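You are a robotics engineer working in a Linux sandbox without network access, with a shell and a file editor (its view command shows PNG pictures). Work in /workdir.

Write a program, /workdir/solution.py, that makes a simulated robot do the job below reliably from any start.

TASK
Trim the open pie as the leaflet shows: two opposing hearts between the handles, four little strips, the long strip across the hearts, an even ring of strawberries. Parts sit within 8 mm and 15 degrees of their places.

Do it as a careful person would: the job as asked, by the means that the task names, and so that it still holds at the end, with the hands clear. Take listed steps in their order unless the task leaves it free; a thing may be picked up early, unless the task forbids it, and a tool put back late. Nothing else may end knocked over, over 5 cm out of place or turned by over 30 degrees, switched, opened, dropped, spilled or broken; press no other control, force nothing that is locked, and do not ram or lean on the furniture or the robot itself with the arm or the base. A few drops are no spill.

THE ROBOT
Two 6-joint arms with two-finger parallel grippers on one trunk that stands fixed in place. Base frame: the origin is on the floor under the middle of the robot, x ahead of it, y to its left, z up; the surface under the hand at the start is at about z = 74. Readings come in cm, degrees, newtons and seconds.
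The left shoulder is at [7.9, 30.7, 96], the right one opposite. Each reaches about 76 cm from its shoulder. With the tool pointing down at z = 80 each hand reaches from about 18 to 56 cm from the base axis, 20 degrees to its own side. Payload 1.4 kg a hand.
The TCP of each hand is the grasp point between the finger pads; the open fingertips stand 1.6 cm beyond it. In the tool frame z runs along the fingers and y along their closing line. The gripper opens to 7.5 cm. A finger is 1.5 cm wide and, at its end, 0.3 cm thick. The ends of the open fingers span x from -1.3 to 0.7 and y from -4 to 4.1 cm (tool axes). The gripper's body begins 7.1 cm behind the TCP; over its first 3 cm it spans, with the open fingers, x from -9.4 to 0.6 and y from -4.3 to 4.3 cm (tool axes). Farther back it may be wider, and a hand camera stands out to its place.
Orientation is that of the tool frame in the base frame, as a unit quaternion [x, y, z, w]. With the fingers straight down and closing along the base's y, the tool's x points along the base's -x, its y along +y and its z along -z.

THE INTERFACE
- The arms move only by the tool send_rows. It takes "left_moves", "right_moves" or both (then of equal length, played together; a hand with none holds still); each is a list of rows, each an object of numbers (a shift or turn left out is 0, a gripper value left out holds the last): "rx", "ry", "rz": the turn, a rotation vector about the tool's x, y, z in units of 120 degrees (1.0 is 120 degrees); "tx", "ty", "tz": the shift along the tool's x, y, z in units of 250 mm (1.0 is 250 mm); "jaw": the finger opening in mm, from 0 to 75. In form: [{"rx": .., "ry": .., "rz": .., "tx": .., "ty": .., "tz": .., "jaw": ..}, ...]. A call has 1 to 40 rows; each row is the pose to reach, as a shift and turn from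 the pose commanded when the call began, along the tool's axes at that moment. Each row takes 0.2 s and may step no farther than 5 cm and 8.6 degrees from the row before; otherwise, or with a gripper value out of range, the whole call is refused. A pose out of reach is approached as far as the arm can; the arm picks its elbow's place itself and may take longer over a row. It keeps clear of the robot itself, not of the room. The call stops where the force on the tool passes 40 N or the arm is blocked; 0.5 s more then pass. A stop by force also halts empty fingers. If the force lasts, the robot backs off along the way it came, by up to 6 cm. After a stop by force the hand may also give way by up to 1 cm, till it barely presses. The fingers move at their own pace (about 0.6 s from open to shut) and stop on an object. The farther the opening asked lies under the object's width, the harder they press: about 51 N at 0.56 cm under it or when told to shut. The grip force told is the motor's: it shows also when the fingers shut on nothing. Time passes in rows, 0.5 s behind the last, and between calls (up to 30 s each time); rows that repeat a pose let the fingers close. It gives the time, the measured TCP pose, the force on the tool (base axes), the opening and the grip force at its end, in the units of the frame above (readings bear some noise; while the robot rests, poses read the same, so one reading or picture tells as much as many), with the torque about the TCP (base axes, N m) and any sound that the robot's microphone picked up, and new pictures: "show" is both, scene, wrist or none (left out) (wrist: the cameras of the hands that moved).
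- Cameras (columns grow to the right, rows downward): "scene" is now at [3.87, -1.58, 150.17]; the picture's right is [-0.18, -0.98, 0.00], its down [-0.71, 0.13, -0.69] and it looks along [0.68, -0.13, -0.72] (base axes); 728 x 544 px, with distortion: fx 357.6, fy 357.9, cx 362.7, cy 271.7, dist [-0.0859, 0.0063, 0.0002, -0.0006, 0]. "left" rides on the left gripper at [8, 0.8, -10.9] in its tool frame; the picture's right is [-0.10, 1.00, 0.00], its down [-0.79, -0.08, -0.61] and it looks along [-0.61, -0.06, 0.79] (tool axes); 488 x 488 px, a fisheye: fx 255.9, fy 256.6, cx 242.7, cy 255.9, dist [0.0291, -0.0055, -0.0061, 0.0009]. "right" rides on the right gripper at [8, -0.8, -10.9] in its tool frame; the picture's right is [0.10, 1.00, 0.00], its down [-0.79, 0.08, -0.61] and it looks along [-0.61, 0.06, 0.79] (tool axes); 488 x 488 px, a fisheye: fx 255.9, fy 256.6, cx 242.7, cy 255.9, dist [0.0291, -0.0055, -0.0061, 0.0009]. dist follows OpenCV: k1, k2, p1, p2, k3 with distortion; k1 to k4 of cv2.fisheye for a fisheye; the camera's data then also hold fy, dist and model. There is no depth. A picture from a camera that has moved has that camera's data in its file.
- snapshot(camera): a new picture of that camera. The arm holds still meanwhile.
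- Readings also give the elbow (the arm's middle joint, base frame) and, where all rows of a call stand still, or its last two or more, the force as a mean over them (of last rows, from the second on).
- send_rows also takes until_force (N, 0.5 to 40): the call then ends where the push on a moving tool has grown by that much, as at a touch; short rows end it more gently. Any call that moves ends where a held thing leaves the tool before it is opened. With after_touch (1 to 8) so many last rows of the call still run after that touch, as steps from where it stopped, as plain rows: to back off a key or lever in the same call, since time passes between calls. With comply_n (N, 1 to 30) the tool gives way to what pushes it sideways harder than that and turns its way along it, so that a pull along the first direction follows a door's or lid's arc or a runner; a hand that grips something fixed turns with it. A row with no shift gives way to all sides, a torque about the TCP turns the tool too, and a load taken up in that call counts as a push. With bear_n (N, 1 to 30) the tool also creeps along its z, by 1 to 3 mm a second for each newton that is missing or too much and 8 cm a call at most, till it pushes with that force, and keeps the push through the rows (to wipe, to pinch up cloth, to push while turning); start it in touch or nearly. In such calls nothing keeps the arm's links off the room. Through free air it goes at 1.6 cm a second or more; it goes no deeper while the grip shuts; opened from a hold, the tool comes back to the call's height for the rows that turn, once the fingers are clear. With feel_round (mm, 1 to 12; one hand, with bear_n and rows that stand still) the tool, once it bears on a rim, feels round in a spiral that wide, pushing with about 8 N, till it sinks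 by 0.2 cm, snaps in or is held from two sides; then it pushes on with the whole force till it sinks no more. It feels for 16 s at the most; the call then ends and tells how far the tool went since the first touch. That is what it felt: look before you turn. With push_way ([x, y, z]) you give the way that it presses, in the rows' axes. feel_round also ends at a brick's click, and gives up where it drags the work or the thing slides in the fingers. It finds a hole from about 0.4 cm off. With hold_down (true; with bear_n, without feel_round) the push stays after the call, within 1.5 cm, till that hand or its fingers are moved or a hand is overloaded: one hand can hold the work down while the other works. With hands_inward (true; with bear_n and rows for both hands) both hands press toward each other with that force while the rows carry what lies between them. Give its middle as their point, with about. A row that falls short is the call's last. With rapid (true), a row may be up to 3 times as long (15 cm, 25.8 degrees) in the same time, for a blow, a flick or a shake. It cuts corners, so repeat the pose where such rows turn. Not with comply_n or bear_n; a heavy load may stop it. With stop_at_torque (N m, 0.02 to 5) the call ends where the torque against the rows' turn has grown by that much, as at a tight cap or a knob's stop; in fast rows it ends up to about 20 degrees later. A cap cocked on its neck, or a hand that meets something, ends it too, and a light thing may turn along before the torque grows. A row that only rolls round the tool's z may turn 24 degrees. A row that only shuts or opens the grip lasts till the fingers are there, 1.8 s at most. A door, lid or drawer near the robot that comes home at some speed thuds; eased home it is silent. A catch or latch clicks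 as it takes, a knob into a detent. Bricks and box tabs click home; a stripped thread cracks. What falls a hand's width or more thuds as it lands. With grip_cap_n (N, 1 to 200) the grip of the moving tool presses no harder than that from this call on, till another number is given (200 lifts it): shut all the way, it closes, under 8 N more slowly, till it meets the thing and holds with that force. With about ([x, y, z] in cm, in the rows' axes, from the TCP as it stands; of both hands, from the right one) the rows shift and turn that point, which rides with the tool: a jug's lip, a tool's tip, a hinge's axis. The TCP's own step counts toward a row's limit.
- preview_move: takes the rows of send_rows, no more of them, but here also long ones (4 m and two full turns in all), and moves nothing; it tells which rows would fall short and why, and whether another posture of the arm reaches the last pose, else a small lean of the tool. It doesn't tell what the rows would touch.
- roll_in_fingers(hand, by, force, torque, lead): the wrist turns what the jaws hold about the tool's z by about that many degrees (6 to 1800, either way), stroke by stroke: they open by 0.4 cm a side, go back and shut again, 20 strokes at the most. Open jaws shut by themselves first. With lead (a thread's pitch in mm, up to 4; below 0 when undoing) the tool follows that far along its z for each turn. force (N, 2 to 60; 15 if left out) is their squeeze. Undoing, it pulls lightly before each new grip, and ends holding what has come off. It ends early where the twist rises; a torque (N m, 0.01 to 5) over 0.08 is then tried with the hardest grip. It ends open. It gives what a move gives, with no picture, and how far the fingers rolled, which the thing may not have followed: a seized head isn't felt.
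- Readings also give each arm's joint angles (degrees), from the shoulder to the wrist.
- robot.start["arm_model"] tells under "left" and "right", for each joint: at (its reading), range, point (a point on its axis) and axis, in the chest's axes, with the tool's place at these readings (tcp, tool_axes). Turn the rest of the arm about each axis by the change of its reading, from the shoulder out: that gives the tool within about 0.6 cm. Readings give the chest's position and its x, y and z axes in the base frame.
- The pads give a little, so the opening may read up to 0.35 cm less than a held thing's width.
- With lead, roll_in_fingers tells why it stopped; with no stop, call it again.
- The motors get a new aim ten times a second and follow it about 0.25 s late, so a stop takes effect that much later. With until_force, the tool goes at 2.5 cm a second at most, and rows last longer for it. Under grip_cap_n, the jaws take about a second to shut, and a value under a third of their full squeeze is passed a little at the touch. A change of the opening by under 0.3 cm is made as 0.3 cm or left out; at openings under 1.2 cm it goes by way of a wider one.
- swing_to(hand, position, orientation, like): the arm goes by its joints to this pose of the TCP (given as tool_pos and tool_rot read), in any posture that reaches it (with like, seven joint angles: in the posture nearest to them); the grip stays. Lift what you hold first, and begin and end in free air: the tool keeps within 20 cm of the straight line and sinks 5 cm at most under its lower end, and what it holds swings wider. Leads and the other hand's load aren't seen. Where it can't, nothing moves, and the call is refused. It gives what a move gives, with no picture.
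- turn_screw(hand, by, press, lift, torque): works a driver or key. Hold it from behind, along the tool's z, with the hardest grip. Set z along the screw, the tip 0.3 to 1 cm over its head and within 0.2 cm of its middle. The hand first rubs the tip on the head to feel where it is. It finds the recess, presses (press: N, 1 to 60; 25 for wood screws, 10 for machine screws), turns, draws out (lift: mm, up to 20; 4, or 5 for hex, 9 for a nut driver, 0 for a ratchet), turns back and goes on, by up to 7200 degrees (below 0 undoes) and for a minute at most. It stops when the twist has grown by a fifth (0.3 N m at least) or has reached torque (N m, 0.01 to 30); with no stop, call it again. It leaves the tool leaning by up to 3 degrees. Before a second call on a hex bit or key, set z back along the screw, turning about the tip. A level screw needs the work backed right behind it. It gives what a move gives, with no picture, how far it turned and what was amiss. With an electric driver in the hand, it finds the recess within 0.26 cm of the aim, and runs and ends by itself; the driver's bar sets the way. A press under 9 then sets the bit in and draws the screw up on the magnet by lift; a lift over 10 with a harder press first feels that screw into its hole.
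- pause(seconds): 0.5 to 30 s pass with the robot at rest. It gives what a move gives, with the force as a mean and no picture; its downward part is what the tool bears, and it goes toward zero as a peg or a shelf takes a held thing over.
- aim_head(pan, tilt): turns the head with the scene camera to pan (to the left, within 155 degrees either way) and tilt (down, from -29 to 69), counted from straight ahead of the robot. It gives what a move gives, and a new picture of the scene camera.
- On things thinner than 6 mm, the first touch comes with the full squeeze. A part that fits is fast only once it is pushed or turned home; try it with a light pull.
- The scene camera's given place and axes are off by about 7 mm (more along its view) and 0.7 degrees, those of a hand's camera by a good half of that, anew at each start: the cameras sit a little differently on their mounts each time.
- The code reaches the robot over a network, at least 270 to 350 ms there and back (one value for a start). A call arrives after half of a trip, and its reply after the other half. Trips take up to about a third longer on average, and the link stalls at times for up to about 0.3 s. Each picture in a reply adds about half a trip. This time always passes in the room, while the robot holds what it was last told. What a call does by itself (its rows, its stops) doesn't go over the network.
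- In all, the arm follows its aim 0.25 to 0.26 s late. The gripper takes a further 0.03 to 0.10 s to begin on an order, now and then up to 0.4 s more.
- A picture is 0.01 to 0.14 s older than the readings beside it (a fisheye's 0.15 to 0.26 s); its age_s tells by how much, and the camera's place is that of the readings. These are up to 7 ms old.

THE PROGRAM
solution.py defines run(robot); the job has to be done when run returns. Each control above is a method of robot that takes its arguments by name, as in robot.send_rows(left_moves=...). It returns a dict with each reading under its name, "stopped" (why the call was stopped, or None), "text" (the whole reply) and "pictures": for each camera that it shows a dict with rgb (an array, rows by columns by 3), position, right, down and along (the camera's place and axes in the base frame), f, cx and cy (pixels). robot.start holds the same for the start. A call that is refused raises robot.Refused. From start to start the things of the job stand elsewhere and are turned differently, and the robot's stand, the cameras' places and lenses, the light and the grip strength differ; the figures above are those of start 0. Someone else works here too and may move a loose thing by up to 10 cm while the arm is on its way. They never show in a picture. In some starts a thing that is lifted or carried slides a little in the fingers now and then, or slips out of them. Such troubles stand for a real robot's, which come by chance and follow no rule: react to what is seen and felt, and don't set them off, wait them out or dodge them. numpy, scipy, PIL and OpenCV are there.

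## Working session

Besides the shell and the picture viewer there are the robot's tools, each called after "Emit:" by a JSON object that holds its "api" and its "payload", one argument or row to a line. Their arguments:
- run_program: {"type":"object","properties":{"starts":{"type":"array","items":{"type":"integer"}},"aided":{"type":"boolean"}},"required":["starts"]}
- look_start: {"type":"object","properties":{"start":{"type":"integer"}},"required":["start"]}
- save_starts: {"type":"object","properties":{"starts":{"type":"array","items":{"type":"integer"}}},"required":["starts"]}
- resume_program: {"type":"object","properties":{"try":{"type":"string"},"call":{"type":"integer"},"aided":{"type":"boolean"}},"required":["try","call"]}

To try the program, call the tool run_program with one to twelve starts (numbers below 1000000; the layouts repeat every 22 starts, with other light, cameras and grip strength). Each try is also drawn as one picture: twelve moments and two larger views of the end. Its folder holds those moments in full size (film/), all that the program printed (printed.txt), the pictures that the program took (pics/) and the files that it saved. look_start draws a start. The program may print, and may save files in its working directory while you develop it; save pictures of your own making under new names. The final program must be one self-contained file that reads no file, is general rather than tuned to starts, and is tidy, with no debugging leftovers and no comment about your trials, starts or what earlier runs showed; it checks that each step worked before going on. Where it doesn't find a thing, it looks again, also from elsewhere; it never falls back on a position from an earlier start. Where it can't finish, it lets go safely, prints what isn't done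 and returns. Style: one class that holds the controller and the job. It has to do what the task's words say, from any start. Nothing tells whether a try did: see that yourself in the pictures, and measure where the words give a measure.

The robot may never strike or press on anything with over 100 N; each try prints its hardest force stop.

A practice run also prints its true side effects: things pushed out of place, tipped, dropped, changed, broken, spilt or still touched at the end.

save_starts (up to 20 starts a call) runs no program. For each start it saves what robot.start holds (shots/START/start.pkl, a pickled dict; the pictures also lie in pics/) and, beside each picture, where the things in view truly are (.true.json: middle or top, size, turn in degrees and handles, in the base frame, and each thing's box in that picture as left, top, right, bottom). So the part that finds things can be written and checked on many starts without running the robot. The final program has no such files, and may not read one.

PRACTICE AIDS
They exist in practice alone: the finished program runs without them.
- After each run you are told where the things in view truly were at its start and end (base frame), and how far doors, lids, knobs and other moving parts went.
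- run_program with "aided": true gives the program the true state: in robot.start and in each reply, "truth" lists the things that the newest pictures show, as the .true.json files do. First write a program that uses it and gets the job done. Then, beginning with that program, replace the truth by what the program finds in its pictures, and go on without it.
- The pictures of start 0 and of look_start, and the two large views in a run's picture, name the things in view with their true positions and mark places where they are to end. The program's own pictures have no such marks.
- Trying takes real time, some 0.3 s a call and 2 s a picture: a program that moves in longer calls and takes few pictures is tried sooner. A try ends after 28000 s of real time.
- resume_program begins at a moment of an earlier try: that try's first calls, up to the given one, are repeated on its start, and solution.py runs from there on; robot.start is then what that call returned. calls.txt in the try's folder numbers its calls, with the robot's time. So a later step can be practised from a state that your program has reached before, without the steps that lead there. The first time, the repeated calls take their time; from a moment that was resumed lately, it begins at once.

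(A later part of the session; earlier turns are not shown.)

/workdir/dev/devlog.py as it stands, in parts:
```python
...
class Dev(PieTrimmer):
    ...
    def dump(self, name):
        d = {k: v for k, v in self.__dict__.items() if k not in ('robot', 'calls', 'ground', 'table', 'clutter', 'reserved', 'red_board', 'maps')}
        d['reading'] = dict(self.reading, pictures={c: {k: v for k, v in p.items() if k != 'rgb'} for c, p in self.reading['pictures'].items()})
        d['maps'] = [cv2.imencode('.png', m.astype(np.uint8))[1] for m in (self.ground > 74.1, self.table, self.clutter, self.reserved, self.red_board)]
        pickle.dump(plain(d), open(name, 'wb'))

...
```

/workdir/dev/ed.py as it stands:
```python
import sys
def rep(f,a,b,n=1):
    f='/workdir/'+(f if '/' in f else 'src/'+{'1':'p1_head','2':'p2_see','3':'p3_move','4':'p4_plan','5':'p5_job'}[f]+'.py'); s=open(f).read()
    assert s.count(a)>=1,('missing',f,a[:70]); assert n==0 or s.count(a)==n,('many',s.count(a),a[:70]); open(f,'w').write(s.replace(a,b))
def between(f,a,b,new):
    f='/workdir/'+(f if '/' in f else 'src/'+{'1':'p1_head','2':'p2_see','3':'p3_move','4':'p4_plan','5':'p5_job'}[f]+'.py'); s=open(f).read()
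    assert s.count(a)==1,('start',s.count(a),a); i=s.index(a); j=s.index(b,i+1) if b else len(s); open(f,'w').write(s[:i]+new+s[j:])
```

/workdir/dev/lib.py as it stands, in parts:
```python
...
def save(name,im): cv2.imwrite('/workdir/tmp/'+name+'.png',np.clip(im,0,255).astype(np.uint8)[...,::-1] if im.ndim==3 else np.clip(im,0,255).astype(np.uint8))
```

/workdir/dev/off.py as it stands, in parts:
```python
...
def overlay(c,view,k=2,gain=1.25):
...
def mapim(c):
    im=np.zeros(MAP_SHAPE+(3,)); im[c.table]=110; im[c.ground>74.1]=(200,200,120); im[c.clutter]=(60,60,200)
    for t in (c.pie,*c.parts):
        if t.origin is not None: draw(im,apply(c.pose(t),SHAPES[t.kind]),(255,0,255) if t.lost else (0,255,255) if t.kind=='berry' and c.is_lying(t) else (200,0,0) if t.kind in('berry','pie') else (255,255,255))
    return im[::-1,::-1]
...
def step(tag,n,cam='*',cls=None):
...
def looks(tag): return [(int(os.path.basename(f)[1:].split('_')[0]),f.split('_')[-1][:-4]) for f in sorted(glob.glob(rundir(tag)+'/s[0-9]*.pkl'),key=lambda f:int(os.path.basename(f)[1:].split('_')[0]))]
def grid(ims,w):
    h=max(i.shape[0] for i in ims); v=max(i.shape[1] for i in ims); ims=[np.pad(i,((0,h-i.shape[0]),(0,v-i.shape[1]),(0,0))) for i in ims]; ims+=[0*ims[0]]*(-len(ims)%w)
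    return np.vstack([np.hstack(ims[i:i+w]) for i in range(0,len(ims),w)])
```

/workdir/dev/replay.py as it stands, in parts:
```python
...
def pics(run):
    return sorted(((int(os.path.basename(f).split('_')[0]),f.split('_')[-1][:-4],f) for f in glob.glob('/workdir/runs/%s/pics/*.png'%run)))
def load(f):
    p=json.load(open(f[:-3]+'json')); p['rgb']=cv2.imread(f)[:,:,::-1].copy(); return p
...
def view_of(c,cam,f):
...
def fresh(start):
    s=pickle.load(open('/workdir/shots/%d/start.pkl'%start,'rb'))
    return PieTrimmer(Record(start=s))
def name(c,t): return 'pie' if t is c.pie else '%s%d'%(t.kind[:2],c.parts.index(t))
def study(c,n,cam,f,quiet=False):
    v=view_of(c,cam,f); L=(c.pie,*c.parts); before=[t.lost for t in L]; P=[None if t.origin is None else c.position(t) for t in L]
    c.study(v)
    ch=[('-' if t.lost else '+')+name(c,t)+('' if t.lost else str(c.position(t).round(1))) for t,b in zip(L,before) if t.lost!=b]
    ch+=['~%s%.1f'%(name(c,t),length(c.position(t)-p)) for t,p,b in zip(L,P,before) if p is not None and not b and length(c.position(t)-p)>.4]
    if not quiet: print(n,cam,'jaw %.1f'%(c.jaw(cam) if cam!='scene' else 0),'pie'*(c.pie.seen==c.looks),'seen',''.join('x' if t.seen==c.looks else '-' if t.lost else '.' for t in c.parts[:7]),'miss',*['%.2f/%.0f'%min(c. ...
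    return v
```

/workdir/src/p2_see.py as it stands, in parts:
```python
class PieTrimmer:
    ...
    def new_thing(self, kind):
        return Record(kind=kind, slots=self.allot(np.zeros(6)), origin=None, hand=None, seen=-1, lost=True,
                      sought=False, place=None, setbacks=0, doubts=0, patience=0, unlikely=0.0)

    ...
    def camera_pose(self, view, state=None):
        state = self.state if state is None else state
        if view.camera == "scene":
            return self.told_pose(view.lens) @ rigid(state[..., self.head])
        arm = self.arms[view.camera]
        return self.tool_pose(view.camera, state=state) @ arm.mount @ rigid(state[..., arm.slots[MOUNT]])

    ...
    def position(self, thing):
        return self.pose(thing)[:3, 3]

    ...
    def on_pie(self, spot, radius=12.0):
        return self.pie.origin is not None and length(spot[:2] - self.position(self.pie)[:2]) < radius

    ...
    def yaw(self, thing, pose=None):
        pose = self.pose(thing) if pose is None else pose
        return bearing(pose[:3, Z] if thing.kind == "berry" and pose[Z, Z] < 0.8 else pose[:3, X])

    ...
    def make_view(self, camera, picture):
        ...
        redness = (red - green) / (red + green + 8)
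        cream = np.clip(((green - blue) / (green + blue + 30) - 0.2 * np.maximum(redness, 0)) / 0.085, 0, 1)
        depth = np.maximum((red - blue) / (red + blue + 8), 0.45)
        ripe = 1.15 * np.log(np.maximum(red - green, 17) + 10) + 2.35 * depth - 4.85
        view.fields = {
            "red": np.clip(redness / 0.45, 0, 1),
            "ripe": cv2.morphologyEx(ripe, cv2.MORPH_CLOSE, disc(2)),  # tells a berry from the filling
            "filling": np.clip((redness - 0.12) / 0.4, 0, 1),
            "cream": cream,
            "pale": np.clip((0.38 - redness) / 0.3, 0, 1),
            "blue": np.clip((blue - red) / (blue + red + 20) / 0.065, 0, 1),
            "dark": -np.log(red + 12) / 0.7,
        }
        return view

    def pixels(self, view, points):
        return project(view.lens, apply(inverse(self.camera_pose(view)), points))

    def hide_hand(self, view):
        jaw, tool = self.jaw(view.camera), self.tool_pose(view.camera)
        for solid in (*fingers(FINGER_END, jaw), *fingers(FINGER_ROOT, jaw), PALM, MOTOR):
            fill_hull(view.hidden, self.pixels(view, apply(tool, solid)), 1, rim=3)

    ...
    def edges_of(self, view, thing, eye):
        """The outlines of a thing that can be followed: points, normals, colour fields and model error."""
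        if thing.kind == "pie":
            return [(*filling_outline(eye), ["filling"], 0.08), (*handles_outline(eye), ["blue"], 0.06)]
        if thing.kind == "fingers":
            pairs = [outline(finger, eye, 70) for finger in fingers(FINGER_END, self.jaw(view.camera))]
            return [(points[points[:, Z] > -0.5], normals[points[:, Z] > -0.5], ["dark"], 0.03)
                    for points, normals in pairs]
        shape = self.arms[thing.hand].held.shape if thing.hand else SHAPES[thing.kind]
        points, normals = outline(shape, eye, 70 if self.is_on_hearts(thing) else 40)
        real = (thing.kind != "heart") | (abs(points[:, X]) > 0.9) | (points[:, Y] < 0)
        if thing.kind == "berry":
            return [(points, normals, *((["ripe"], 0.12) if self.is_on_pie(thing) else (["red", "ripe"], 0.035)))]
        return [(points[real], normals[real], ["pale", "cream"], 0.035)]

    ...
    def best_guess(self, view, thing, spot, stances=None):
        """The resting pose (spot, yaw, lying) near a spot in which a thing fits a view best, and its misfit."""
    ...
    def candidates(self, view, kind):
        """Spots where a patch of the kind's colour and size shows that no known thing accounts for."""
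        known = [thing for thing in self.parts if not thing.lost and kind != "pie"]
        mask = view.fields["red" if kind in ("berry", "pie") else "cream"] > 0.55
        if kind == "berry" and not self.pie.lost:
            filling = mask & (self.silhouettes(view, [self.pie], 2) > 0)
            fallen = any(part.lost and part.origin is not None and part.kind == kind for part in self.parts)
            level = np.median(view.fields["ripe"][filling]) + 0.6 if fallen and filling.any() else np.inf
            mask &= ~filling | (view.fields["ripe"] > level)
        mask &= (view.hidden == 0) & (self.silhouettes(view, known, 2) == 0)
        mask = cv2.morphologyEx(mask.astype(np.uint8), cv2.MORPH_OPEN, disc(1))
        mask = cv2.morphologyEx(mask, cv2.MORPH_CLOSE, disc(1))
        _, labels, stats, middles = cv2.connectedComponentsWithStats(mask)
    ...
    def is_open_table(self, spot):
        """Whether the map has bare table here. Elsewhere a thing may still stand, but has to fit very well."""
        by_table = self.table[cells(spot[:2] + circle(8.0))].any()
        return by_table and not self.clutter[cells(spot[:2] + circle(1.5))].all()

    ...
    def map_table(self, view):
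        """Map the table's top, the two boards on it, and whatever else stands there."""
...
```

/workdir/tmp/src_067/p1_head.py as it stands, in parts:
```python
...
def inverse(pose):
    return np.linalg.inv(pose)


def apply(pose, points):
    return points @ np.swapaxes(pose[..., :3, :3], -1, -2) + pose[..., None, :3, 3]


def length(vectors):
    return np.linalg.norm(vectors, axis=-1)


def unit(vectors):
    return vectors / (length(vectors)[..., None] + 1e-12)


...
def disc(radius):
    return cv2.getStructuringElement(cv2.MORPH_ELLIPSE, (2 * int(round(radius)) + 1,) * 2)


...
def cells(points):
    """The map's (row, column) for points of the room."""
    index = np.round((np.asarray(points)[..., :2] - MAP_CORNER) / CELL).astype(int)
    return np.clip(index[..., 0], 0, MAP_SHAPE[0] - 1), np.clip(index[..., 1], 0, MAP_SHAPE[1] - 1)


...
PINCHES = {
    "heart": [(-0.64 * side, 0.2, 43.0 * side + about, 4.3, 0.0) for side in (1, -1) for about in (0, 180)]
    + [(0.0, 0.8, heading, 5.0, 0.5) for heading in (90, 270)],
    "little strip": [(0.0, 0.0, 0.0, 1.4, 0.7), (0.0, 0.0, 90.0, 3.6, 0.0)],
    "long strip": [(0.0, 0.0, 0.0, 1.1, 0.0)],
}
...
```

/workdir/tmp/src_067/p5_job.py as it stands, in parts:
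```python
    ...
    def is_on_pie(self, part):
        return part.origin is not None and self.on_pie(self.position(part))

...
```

```bash
cd /workdir && cat > tmp/r504.py <<'E'
import sys; sys.path.insert(0,'/workdir/dev')
from replay import *
c=fresh(504); P=[p for p in pics('067_start504') if p[0]>0]
ims=[]
for n,cam,f in P[:26]:
    if n==3: c.map_table(view_of(c,cam,f))
    v=study(c,n,cam,f)
    if n==3: ims.append(overlay(c,v,2)[300:900,200:1300]); print(c.tint)
    if cam=='scene' and 3<n<20: c.map_table(v)
for t in (c.pie,*c.parts): print(name(c,t),t.lost,None if t.origin is None else (c.position(t).round(1),round(c.yaw(t))))
cv2.imwrite('tmp/o.png',np.clip(grid(ims+[mapim(c)],1),0,255).astype(np.uint8)[:1050,:,::-1])
E
python tmp/r504.py | cut -c1-330
```

```text
3 scene jaw 0.0 pie seen ------- miss +pie[ 61.3 -13.7  74. ] +be7[ 42.9 -45.5  75.7] +be8[ 44.8 -29.4  75.7] +be9[ 33.9 -40.1  75.7] +be10[ 52.6 -60.6  75.7] +be11[ 72.8 -56.7  75.7] +be12[ 56.5 -49.   76.5] +be13[ 35.3 -19.9  75.7] +be14[ 71.6 -34.3  75.7] +be15[ 60.6 -59.7  75.2] +be16[ 44.2 -52.7  75.2]
{'scene': array([1.02, 0.99, 0.99], dtype=float32)}
6 left jaw 4.0 pie seen ------- miss ~pie0.4
8 left jaw 4.3 pie seen ------- miss
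9 left jaw 4.1 pie seen ------- miss
11 left jaw 4.4 pie seen ------- miss
12 left jaw 4.5 pie seen ------- miss
19 right jaw 4.9 pie seen --x---- miss +li2[47.9  7.6 75.2]
21 right jaw 5.0 pie seen --.---- miss
23 right jaw 5.0  seen --.---- miss
25 right jaw 5.0 pie seen --.---- miss
26 right jaw 5.0  seen --.---- miss
30 scene jaw 0.0 pie seen --x---- miss
31 scene jaw 0.0 pie seen --x---- miss
32 scene jaw 0.0 pie seen --xx--- miss +li3[41.7 27.  75.2]
33 scene jaw 0.0 pie seen --xx--- miss
34 right jaw 5.0  seen --..--- miss
35 right jaw 5.1  seen --..--- miss
37 right jaw 5.1 pie seen --..--- miss
38 right jaw 5.1  seen --..--- miss
40 right jaw 5.0  seen --x.--- miss
41 right jaw 5.0 pie seen --..--- miss
43 right jaw 5.1 pie seen --.x--- miss
44 right jaw 5.1 pie seen --x.xx- miss +li4[65.8 50.3 74.4] +li5[74.9 50.2 74.4]
49 left jaw 4.5 pie seen xx.x..x miss 28.52/2 36.18/13 27.37/86 +he0[49.5 15.3 75.2] +he1[50.2 23.8 75.2] +lo6[43.9  7.5 75.2]
52 right jaw 4.2  seen xx.x..x miss 28.58/2 36.21/13 27.43/86
53 right jaw 4.2  seen xx....x miss 28.58/3 36.21/13 27.43/86
pie False (array([ 60.7, -13.6,  74. ]), 91)
he0 False (array([49.5, 15.3, 75.2]), -86)
he1 False (array([50.2, 23.8, 75.1]), -102)
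li2 False (array([47.9,  7.5, 75.2]), -2)
li3 False (array([41.8, 26.9, 75.2]), -8)
li4 False (array([65.9, 50.6, 74.4]), -178)
li5 False (array([74.9, 50.4, 74.4]), 180)
lo6 False (array([43.8,  7.6, 75.2]), -3)
be7 False (array([ 43. , -46.1,  75.6]), 0)
be8 False (array([ 44.6, -29.7,  75.7]), 0)
be9 False (array([ 33.9, -40.7,  75.7]), 0)
be10 False (array([ 53. , -61.4,  75.8]), 0)
be11 False (array([ 73.2, -57. ,  75.7]), 0)
be12 False (array([ 56.7, -49.4,  76.5]), 0)
be13 False (array([ 34.9, -20.3,  75.7]), 0)
be14 False (array([ 71.5, -34.3,  75.7]), 0)
be15 False (array([ 61.1, -60.3,  75.2]), -80)
be16 False (array([ 44.5, -53.5,  75.2]), 176)
```

View /workdir/tmp/o.png

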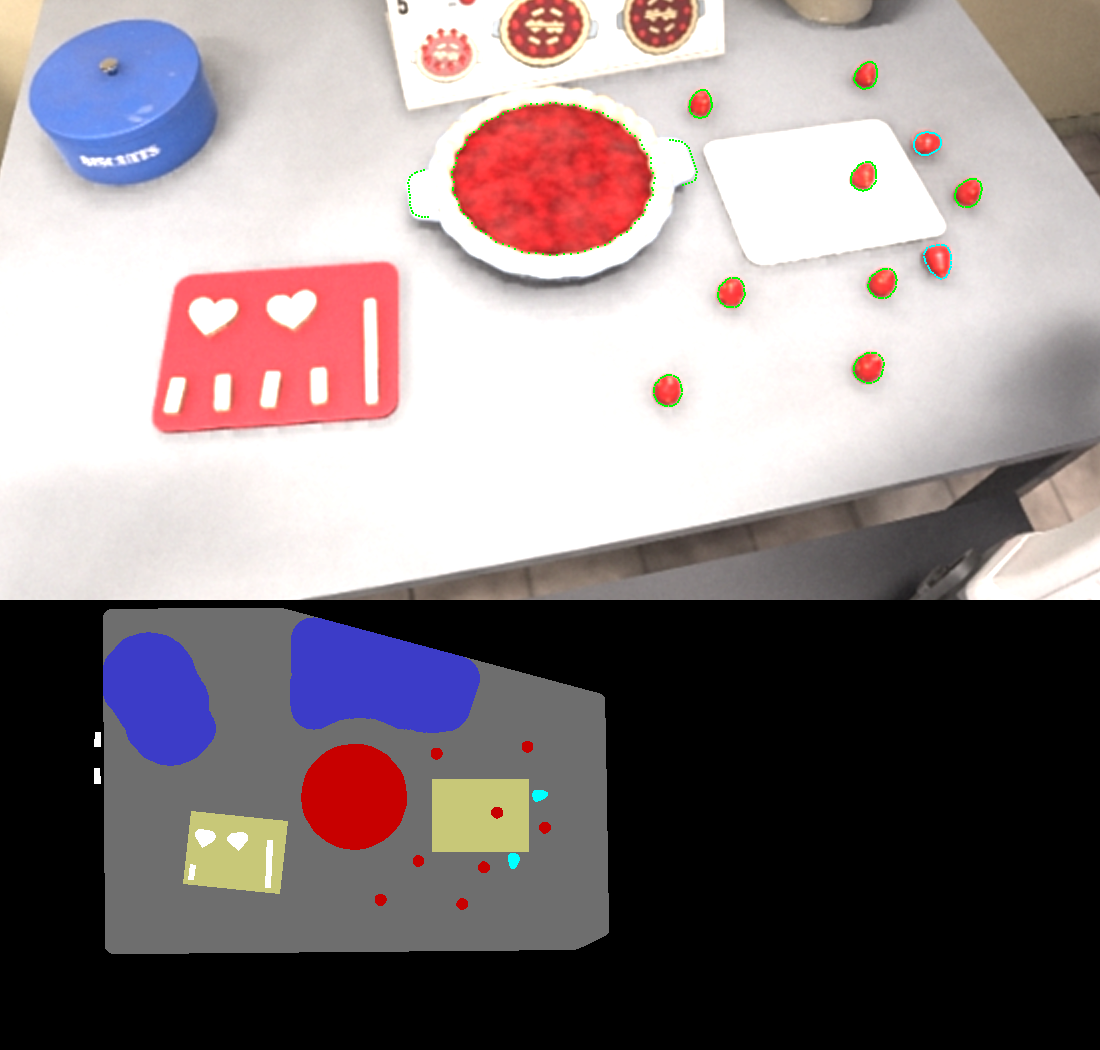

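```bash
cd /workdir && cat > tmp/r504b.py <<'E'
import sys; sys.path.insert(0,'/workdir/dev')
from replay import *
c=fresh(504); P=[p for p in pics('067_start504') if p[0]>0]
A=[];B=[]
for n,cam,f in P[:24]:
    if n==3: c.map_table(view_of(c,cam,f))
    v=study(c,n,cam,f,True)
    if n in (3,6,19,44,49):
        im=v.lens['rgb'].astype(float); cr=np.dstack([v.fields['cream']>0.55,v.fields['pale']>0.55,v.fields['red']>0.55])*255.
        if cam=='scene': im,cr=im[56:,100:588],cr[56:,100:588]
        else: im,cr=im[::-1,::-1],cr[::-1,::-1]
        A.append(cv2.resize(im,None,fx=.8,fy=.8));B.append(cv2.resize(cr,None,fx=.8,fy=.8))
        if n==3:
            for p in ([51.3,22.6,75.6],[50.4,14.3,75.6],[47,18,74.8],[40,0,74]):
                u=c.pixels(v,np.array([p])+[-.5,1.2,0]).round().astype(int)[0]; print(p,v.lens['rgb'][u[1],u[0]])
cv2.imwrite('tmp/o.png',np.clip(grid(A+B,5),0,255).astype(np.uint8)[:,:,::-1])
E
python tmp/r504b.py
```

```text
[51.3, 22.6, 75.6] [255 253 241]
[50.4, 14.3, 75.6] [255 254 239]
[47, 18, 74.8] [251  83  92]
[40, 0, 74] [216 211 209]
```

View /workdir/tmp/o.png

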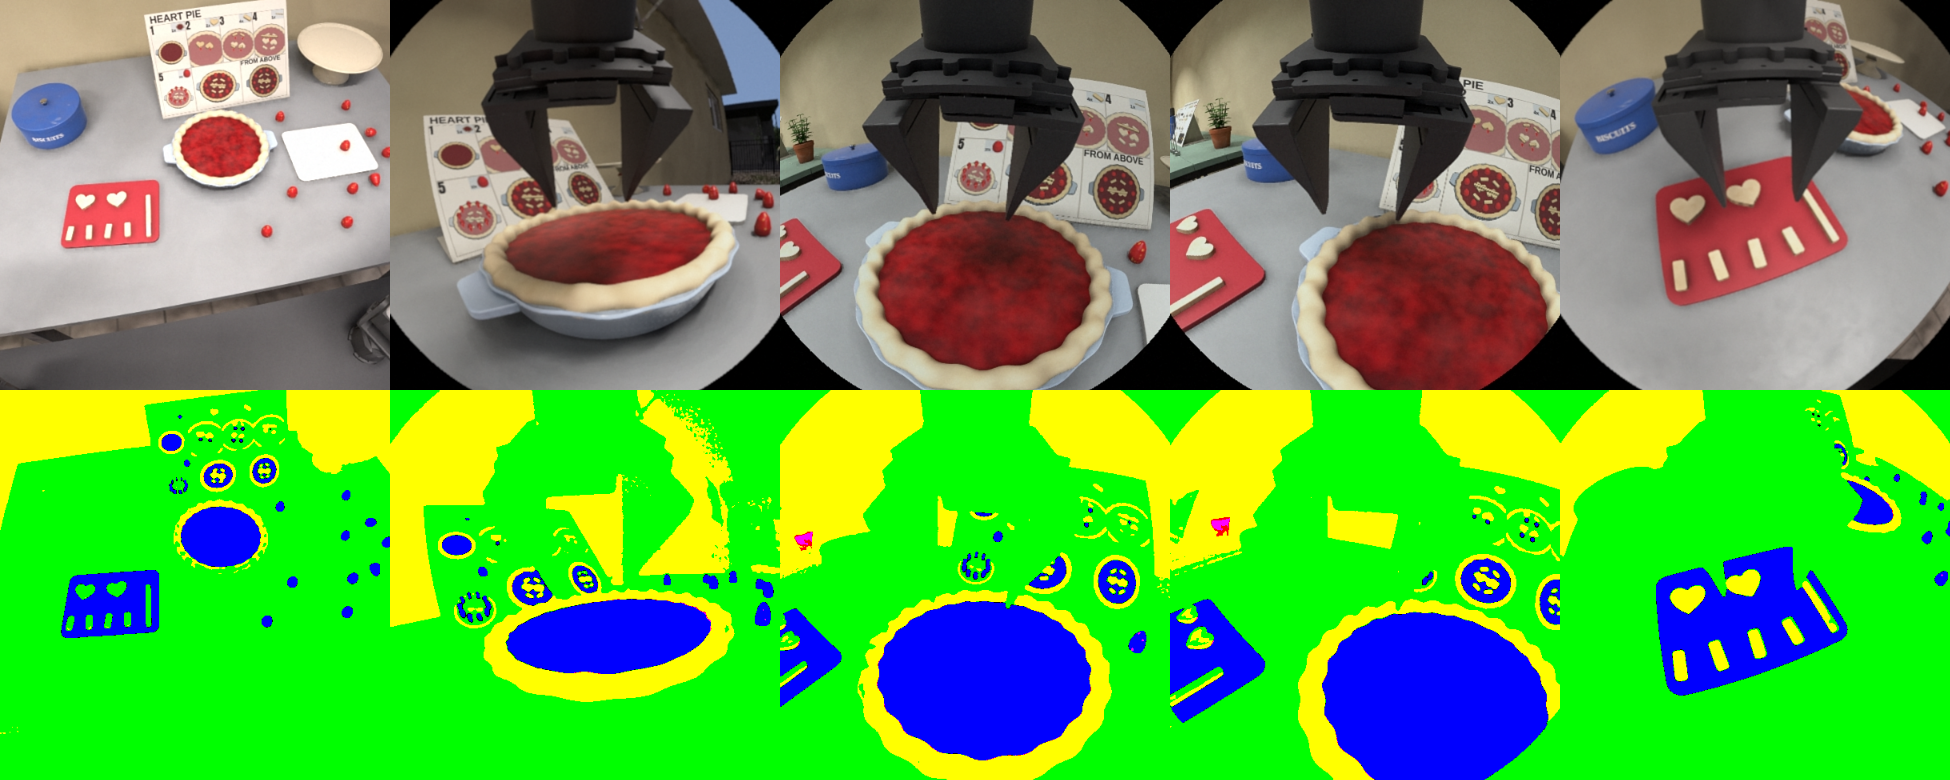

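```bash
cd /workdir && cat > tmp/tone.py <<'E'
import sys; sys.path.insert(0,'/workdir/dev')
from off import *
tags=[os.path.basename(d) for d in sorted(glob.glob('runs/0[46]*_start*')) if glob.glob(d+'/s003_scene.pkl')]
seen=set(); T=[]
for t in tags[::-1]:
    s=t.split('start')[1]
    if s not in seen: seen.add(s); T.append(t)
R=[]
for t in T:
    L=looks(t); L=[l for l in L if l[0]>15][:40:4]+[l for l in L if l[1]=='scene'][1:2]
    for n,cam in L:
        c,v=step(t,n,cam)
        if cam!='scene': c.hide_hand(v)
        for p in c.parts[:2]:
            if p.lost or p.hand: continue
            q=c.position(p)+[0,0,.4]; rel=apply(inverse(c.camera_pose(v)),q[None])
            if unit(rel)[0,2]<.6: continue
            u=c.pixels(v,q[None]).round().astype(int)[0]
            if not(5<u[0]<v.hidden.shape[1]-5 and 5<u[1]<v.hidden.shape[0]-5) or v.hidden[u[1],u[0]] or v.fields['pale'][u[1],u[0]]<.6: continue
            r,g,b=v.image[u[1],u[0]]; raw=v.lens['rgb'][u[1],u[0]]
            R.append((int(t.split('start')[1]),cam=='scene',*raw,(g-b)/(g+b+30)-.2*max((r-g)/(r+g+8),0)))
R=np.array(R,float); np.save('tmp/tone.npy',R)
for lo in range(60,256,15):
    m=(R[:,3]>=lo)&(R[:,3]<lo+15)
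    if m.any(): print(lo,m.sum(),np.percentile(R[m,5],[2,10,50,90]).round(3),'scene',int(R[m,1].sum()))
m=(R[:,5]<.055)&(R[:,3]>200); print(sorted(set(map(tuple,R[m,:2].astype(int).tolist()))))
E
timeout 570 python tmp/tone.py
```

```text
60 6 [-0.01  0.01  0.08  0.09] scene 0
75 13 [0.07 0.08 0.08 0.09] scene 0
90 30 [0.07 0.07 0.08 0.09] scene 0
105 43 [0.08 0.08 0.09 0.1 ] scene 3
120 66 [0.07 0.08 0.09 0.1 ] scene 7
135 135 [0.05 0.08 0.09 0.1 ] scene 42
150 149 [0.06 0.08 0.09 0.1 ] scene 64
165 133 [0.06 0.07 0.09 0.1 ] scene 75
180 94 [0.05 0.07 0.09 0.09] scene 41
195 72 [0.06 0.08 0.08 0.09] scene 28
210 33 [0.07 0.08 0.09 0.09] scene 18
225 30 [0.06 0.07 0.09 0.09] scene 16
240 9 [0.04 0.06 0.09 0.09] scene 1
255 9 [0.02 0.02 0.04 0.08] scene 5
[(27, 0), (53, 1), (64, 0), (402, 0)]
```

```bash
cd /workdir && python - <<'E'
import sys; sys.path.insert(0,'dev')
from ed import *
rep('2','''            "cream": cream,
''','''            "cream": cream,
            "glare": np.clip((image[..., 1] - 235) / 15, 0, 1),  # overexposed pastry has no colour left
''')
rep('2','''["pale", "cream"], 0.035)]''','''["pale", "cream", "glare"], 0.035)]''')
rep('2','''        mask = view.fields["red" if kind in ("berry", "pie") else "cream"] > 0.55
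''','''        mask = np.max([view.fields[name] for name in (("cream", "glare") if kind in PINCHES else ("red",))], 0) > 0.55
''')
E
python tmp/r504.py | cut -c1-250 | head -8
cat > tmp/past.py <<'E'
import sys; sys.path.insert(0,'/workdir/dev')
from off import *
part=int(sys.argv[1])
tags=[os.path.basename(d) for d in sorted(glob.glob('runs/0[46]*_start*')) if glob.glob(d+'/s003_scene.pkl')]
seen=set(); T=[]
for t in tags[::-1]:
    s=t.split('start')[1]
    if s not in seen: seen.add(s); T.append(t)
T=[t for t in T if t.split('start')[1] in ('53','64','402','27')]+T
rng=np.random.default_rng(part); t0=time.time(); R=[]
for t in T[part::2]:
    L=[l for l in looks(t) if l[0]>8]
    if len(L)<40: continue
    S=[l for l in L if l[1]=='scene']; H=[l for l in L if l[1]!='scene']
    for n,cam in S[:1]+[H[i] for i in sorted(rng.choice(min(len(H),45),5,replace=False))]:
        if time.time()-t0>520: break
        c,v=step(t,n,cam); c.study(v); eye=c.camera_pose(v)[:3,3]
        real=[(p.kind,c.position(p)) for p in c.parts[:7] if not p.lost and not p.hand]
        if any(p.lost for p in c.parts[:7]): continue
        for kind in PINCHES:
            same=[p for p in c.parts if p.kind==kind and not p.hand and not c.is_on_pie(p)]
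            spare=c.new_thing(kind)
            for p in same: p.lost=True
            for s in c.candidates(v,kind):
                g=c.best_guess(v,spare,s)
                if g.misfit<.35:
                    ok=any(k==kind and length(q[:2]-s[:2])<1.5 for k,q in real)
                    R.append(dict(tag=t,n=n,cam=cam,kind=kind,ok=ok,misfit=g.misfit,res=v.lens['f']/length(s-eye),spot=s,open=c.is_open_table(s),table=bool(c.table[cells(s)]),red=bool(c.red_board[cells(s)]),pie=c.on_pie(s)))
            for p in same: p.lost=False
pickle.dump(R,open('tmp/past%d.pkl'%part,'wb')); print(t,len(R))
E
(OMP_NUM_THREADS=1 python tmp/past.py 0 > tmp/c0.txt 2>&1 &) ; OMP_NUM_THREADS=1 timeout 560 python tmp/past.py 1 > tmp/c1.txt 2>&1; sleep 4; cat tmp/c0.txt tmp/c1.txt
```

```text
3 scene jaw 0.0 pie seen xxxxxx- miss 28.67/5 36.31/10 +pie[ 61.8 -14.   74. ] +he0[51.3 15.3 75.2] +he1[52.2 23.7 75.2] +li2[43.8 27.  75.2] +li3[42.8 17.6 75.2] +li4[43.3 22.3 75.2] +li5[42.4 12.9 75.2] +be7[ 45.2 -29.5  75.7] +be8[ 34.3 -40.2  75.
{'scene': array([1.02, 0.99, 0.99], dtype=float32)}
6 left jaw 4.0 pie seen ......- miss 28.52/4 36.11/11
8 left jaw 4.3 pie seen ......- miss 28.52/4 36.10/11
9 left jaw 4.2 pie seen ......- miss 28.49/4 36.06/11
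11 left jaw 4.6 pie seen ......- miss 28.51/4 36.09/11
12 left jaw 4.6 pie seen ......- miss 28.52/3 36.09/12
19 right jaw 4.9 pie seen x.....- miss 28.57/3 36.13/12
040_start16 783
040_start0 758
```

```bash
cd /workdir && python - <<'E'
import pickle,numpy as np
R=pickle.load(open('tmp/past0.pkl','rb'))+pickle.load(open('tmp/past1.pkl','rb'))
print(len({(r['tag'],r['n']) for r in R}),'views')
for kind in ('heart','little strip','long strip'):
    for sc in (True,False):
        for lo,hi in ((0,4.5),(4.5,7),(7,99)):
            m=[r['misfit'] for r in R if r['kind']==kind and r['ok'] and (r['cam']=='scene')==sc and lo<=r['res']<hi]
            if m: print(kind,'scene' if sc else 'hand',lo,len(m),np.percentile(m,[50,80,95,99]).round(2))
for r in sorted((r for r in R if not r['ok']),key=lambda r:r['misfit']):
    if r['open'] or r['misfit']<.13: print(r['tag'],r['n'],r['cam'],r['kind'],'%.2f res %.1f'%(r['misfit'],r['res']),r['spot'][:2].round(),*[k for k in('open','table','red','pie') if r[k]])
E
```

```text
331 views
heart scene 0 171 [0.04 0.06 0.08 0.1 ]
heart scene 4.5 19 [0.05 0.06 0.08 0.09]
heart hand 0 1 [0.06 0.06 0.06 0.06]
heart hand 4.5 24 [0.1  0.14 0.17 0.18]
heart hand 7 124 [0.08 0.11 0.17 0.25]
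little strip scene 0 277 [0.05 0.07 0.12 0.15]
little strip scene 4.5 103 [0.07 0.12 0.15 0.16]
little strip hand 0 10 [0.04 0.1  0.2  0.23]
little strip hand 4.5 63 [0.08 0.12 0.21 0.25]
little strip hand 7 428 [0.05 0.09 0.15 0.21]
long strip scene 0 65 [0.03 0.04 0.07 0.11]
long strip scene 4.5 28 [0.03 0.04 0.1  0.13]
long strip hand 0 2 [0.07 0.09 0.11 0.11]
long strip hand 4.5 16 [0.02 0.04 0.06 0.08]
long strip hand 7 93 [0.02 0.04 0.08 0.13]
044_start51 129 right long strip 0.01 res 11.6 [48. 16.] open table
047_start105 138 left long strip 0.01 res 12.4 [49. 17.] open table red
049_start151 120 left long strip 0.01 res 26.0 [44. 20.] open table red
048_start113 151 left long strip 0.01 res 30.6 [45. 22.] open table red
048_start114 86 left long strip 0.01 res 16.3 [57. 10.] open table red
041_start7 106 right long strip 0.01 res 9.1 [49. 15.] open table
041_start11 148 right long strip 0.01 res 10.2 [50. 20.] open table
041_start27 136 right long strip 0.01 res 7.6 [ 41. -10.] open table
041_start27 136 right long strip 0.01 res 7.6 [ 41. -10.] open table
049_start146 92 left long strip 0.01 res 16.0 [55. 18.] open table red
066_start403 164 left long strip 0.01 res 11.7 [52. 15.] open table red
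048_start137 32 right long strip 0.01 res 7.4 [41. -8.] open table red
066_start2068 165 right long strip 0.02 res 19.2 [44. 11.] open table red
048_start118 122 right long strip 0.02 res 6.9 [ 35. -10.] open table red
066_start2042 143 left long strip 0.02 res 11.9 [59. 20.] open table red
060_start219 115 left long strip 0.02 res 8.6 [51. 18.] open table red
043_start49 106 right long strip 0.02 res 7.5 [42. -9.] open table
047_start107 122 left long strip 0.02 res 12.8 [44. 20.] open table red
048_start115 23 right long strip 0.02 res 22.3 [42. -9.] open table red
043_start65 65 left long strip 0.02 res 16.9 [53. 17.] open table
047_start105 67 left long strip 0.02 res 16.7 [50. 17.] open table red
049_start165 111 left long strip 0.02 res 14.9 [50. 19.] open table red
042_start66 101 left long strip 0.02 res 14.8 [49. 10.] open table
048_start137 92 right long strip 0.02 res 7.6 [41. -8.] open table red
041_start27 130 right long strip 0.02 res 7.6 [ 41. -10.] open table
046_start53 133 left long strip 0.02 res 9.7 [54.  7.] open table
046_start53 138 left long strip 0.02 res 9.8 [54.  7.] open table
047_start102 88 left long strip 0.02 res 14.8 [55. 18.] open table red
041_start11 142 right long strip 0.03 res 11.1 [49. 19.] open table
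047_start104 151 right long strip 0.03 res 11.1 [47.  8.] open table red
047_start108 140 left long strip 0.03 res 12.6 [44.  7.] open table red
044_start51 168 left long strip 0.03 res 15.2 [48. 16.] open table
049_start155 123 left long strip 0.03 res 11.9 [55. 10.] open table red
042_start63 158 left long strip 0.03 res 8.7 [48. 19.] open table
042_start66 105 left long strip 0.03 res 16.0 [48. 10.] open table
047_start103 71 left long strip 0.03 res 17.0 [54. 17.] open table red
046_start60 177 left long strip 0.03 res 12.4 [47.  8.] open table
042_start63 162 left long strip 0.03 res 8.7 [48. 20.] open table
060_start405 110 left long strip 0.03 res 12.5 [55.  9.] open table red
048_start117 107 left long strip 0.03 res 11.1 [46. 15.] open table red
066_start2067 75 left long strip 0.03 res 17.3 [53. 18.] open table red
048_start114 152 left long strip 0.03 res 13.2 [54. 10.] open table red
042_start66 168 right long strip 0.04 res 18.7 [44. 11.] open table
041_start27 63 right long strip 0.04 res 7.4 [ 41. -10.] open table
049_start147 70 left long strip 0.04 res 17.9 [55. 17.] open table red
060_start407 162 left long strip 0.04 res 8.2 [51. 19.] open table red
046_start53 150 right little strip 0.04 res 3.6 [ 34. -81.] open
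041_start1 118 left long strip 0.04 res 13.6 [55.  9.] open table
066_start2005 153 left long strip 0.05 res 9.3 [49. 17.] open table red
041_start3 147 left long strip 0.05 res 9.2 [48. 18.] open table
060_start410 16 right little strip 0.05 res 3.8 [53. 34.] open table red
049_start150 142 left long strip 0.06 res 11.7 [58. 21.] open table red
046_start10 73 right long strip 0.06 res 4.6 [47. 40.] open table
048_start112 136 left long strip 0.07 res 7.2 [43. 29.] open table red
049_start151 15 right little strip 0.10 res 4.8 [ 48. -70.] open
046_start55 184 left long strip 0.13 res 4.4 [ 28. -17.] open
041_start7 106 right little strip 0.15 res 4.1 [58. 52.] open table
042_start56 155 right little strip 0.16 res 5.7 [44. 33.] open table
043_start52 75 right little strip 0.17 res 17.1 [ 31. -10.] open table
048_start117 115 right long strip 0.18 res 4.2 [55. 54.] open table
041_start27 14 right little strip 0.18 res 6.2 [ 59. -46.] open table
047_start101 149 left little strip 0.19 res 5.4 [56. 63.] open
049_start144 32 right heart 0.19 res 3.9 [52. 30.] open table red
046_start8 71 right little strip 0.21 res 21.3 [31. -9.] open table
043_start52 70 right little strip 0.21 res 21.4 [ 31. -10.] open table
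060_start408 155 left little strip 0.22 res 5.4 [62. 58.] open table
049_start151 120 left little strip 0.22 res 26.2 [44. 19.] open table red
060_start401 51 left little strip 0.22 res 4.7 [ 10. -29.] open
048_start115 85 right little strip 0.22 res 19.8 [40. -9.] open table red
060_start408 155 left little strip 0.22 res 19.7 [41. 21.] open table red
042_start57 140 left little strip 0.22 res 22.9 [54. 23.] open table
046_start55 184 left little strip 0.23 res 4.9 [ 26. -10.] open
041_start7 106 right little strip 0.24 res 4.0 [65. 52.] open table
041_start27 130 right heart 0.24 res 9.9 [ 57. -51.] open table
066_start2070 22 right heart 0.26 res 4.5 [54. 37.] open table red
048_start113 151 left little strip 0.26 res 31.1 [45. 22.] open table red
041_start27 136 right heart 0.27 res 10.1 [ 56. -51.] open table
041_start27 136 right heart 0.27 res 10.1 [ 56. -51.] open table
060_start409 156 left little strip 0.27 res 3.5 [ 44. -65.] open
046_start55 178 left little strip 0.27 res 4.9 [ 26. -10.] open
066_start2067 155 left long strip 0.28 res 3.1 [ 18. -42.] open
047_start100 100 left little strip 0.30 res 4.3 [ 22. -16.] open
047_start100 145 right little strip 0.32 res 5.9 [43. 33.] open table red
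048_start117 115 right little strip 0.32 res 4.2 [55. 54.] open table
047_start105 120 left little strip 0.32 res 3.2 [ 41. -73.] open
060_start408 155 left little strip 0.32 res 5.8 [55. 58.] open table
047_start105 125 left little strip 0.33 res 3.3 [ 41. -71.] open
048_start112 23 right heart 0.34 res 4.6 [53. 38.] open table red
046_start53 151 right little strip 0.35 res 17.8 [ 33. -14.] open table pie
```

```bash
cd /workdir && cat > tmp/r504c.py <<'E'
import sys; sys.path.insert(0,'/workdir/dev')
from replay import *
c=fresh(504); n,cam,f=[p for p in pics('067_start504') if p[0]>0][0]
c.map_table(view_of(c,cam,f)); v=study(c,n,cam,f,True)
mask=(np.maximum(v.fields['cream'],v.fields['glare'])>.55).astype(np.uint8)
mask=cv2.morphologyEx(cv2.morphologyEx(mask,cv2.MORPH_OPEN,disc(1)),cv2.MORPH_CLOSE,disc(1))
print(c.candidates(v,'long strip'))
g=c.best_guess(v,c.parts[6],np.array([45.3,7.3,75.2])); print(g.misfit,g.guess)
sl=np.s_[270:380,165:310]
ims=[v.lens['rgb'][sl].astype(float)]+[np.dstack([x[sl]]*3)*255. for x in (v.fields['glare'],v.fields['pale'],mask)]
cv2.imwrite('tmp/o.png',cv2.resize(np.clip(grid(ims,4),0,255).astype(np.uint8)[:,:,::-1],None,fx=3,fy=3,interpolation=0))
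E
python tmp/r504c.py
```

```text
[array([ 63.76, -29.53,  75.2 ]), array([45.57, 56.1 , 75.2 ]), array([27.24, 57.69, 75.2 ])]
0.024319729760027543 (array([45.3,  7.3, 75.2]), np.float64(150.0), False)
```

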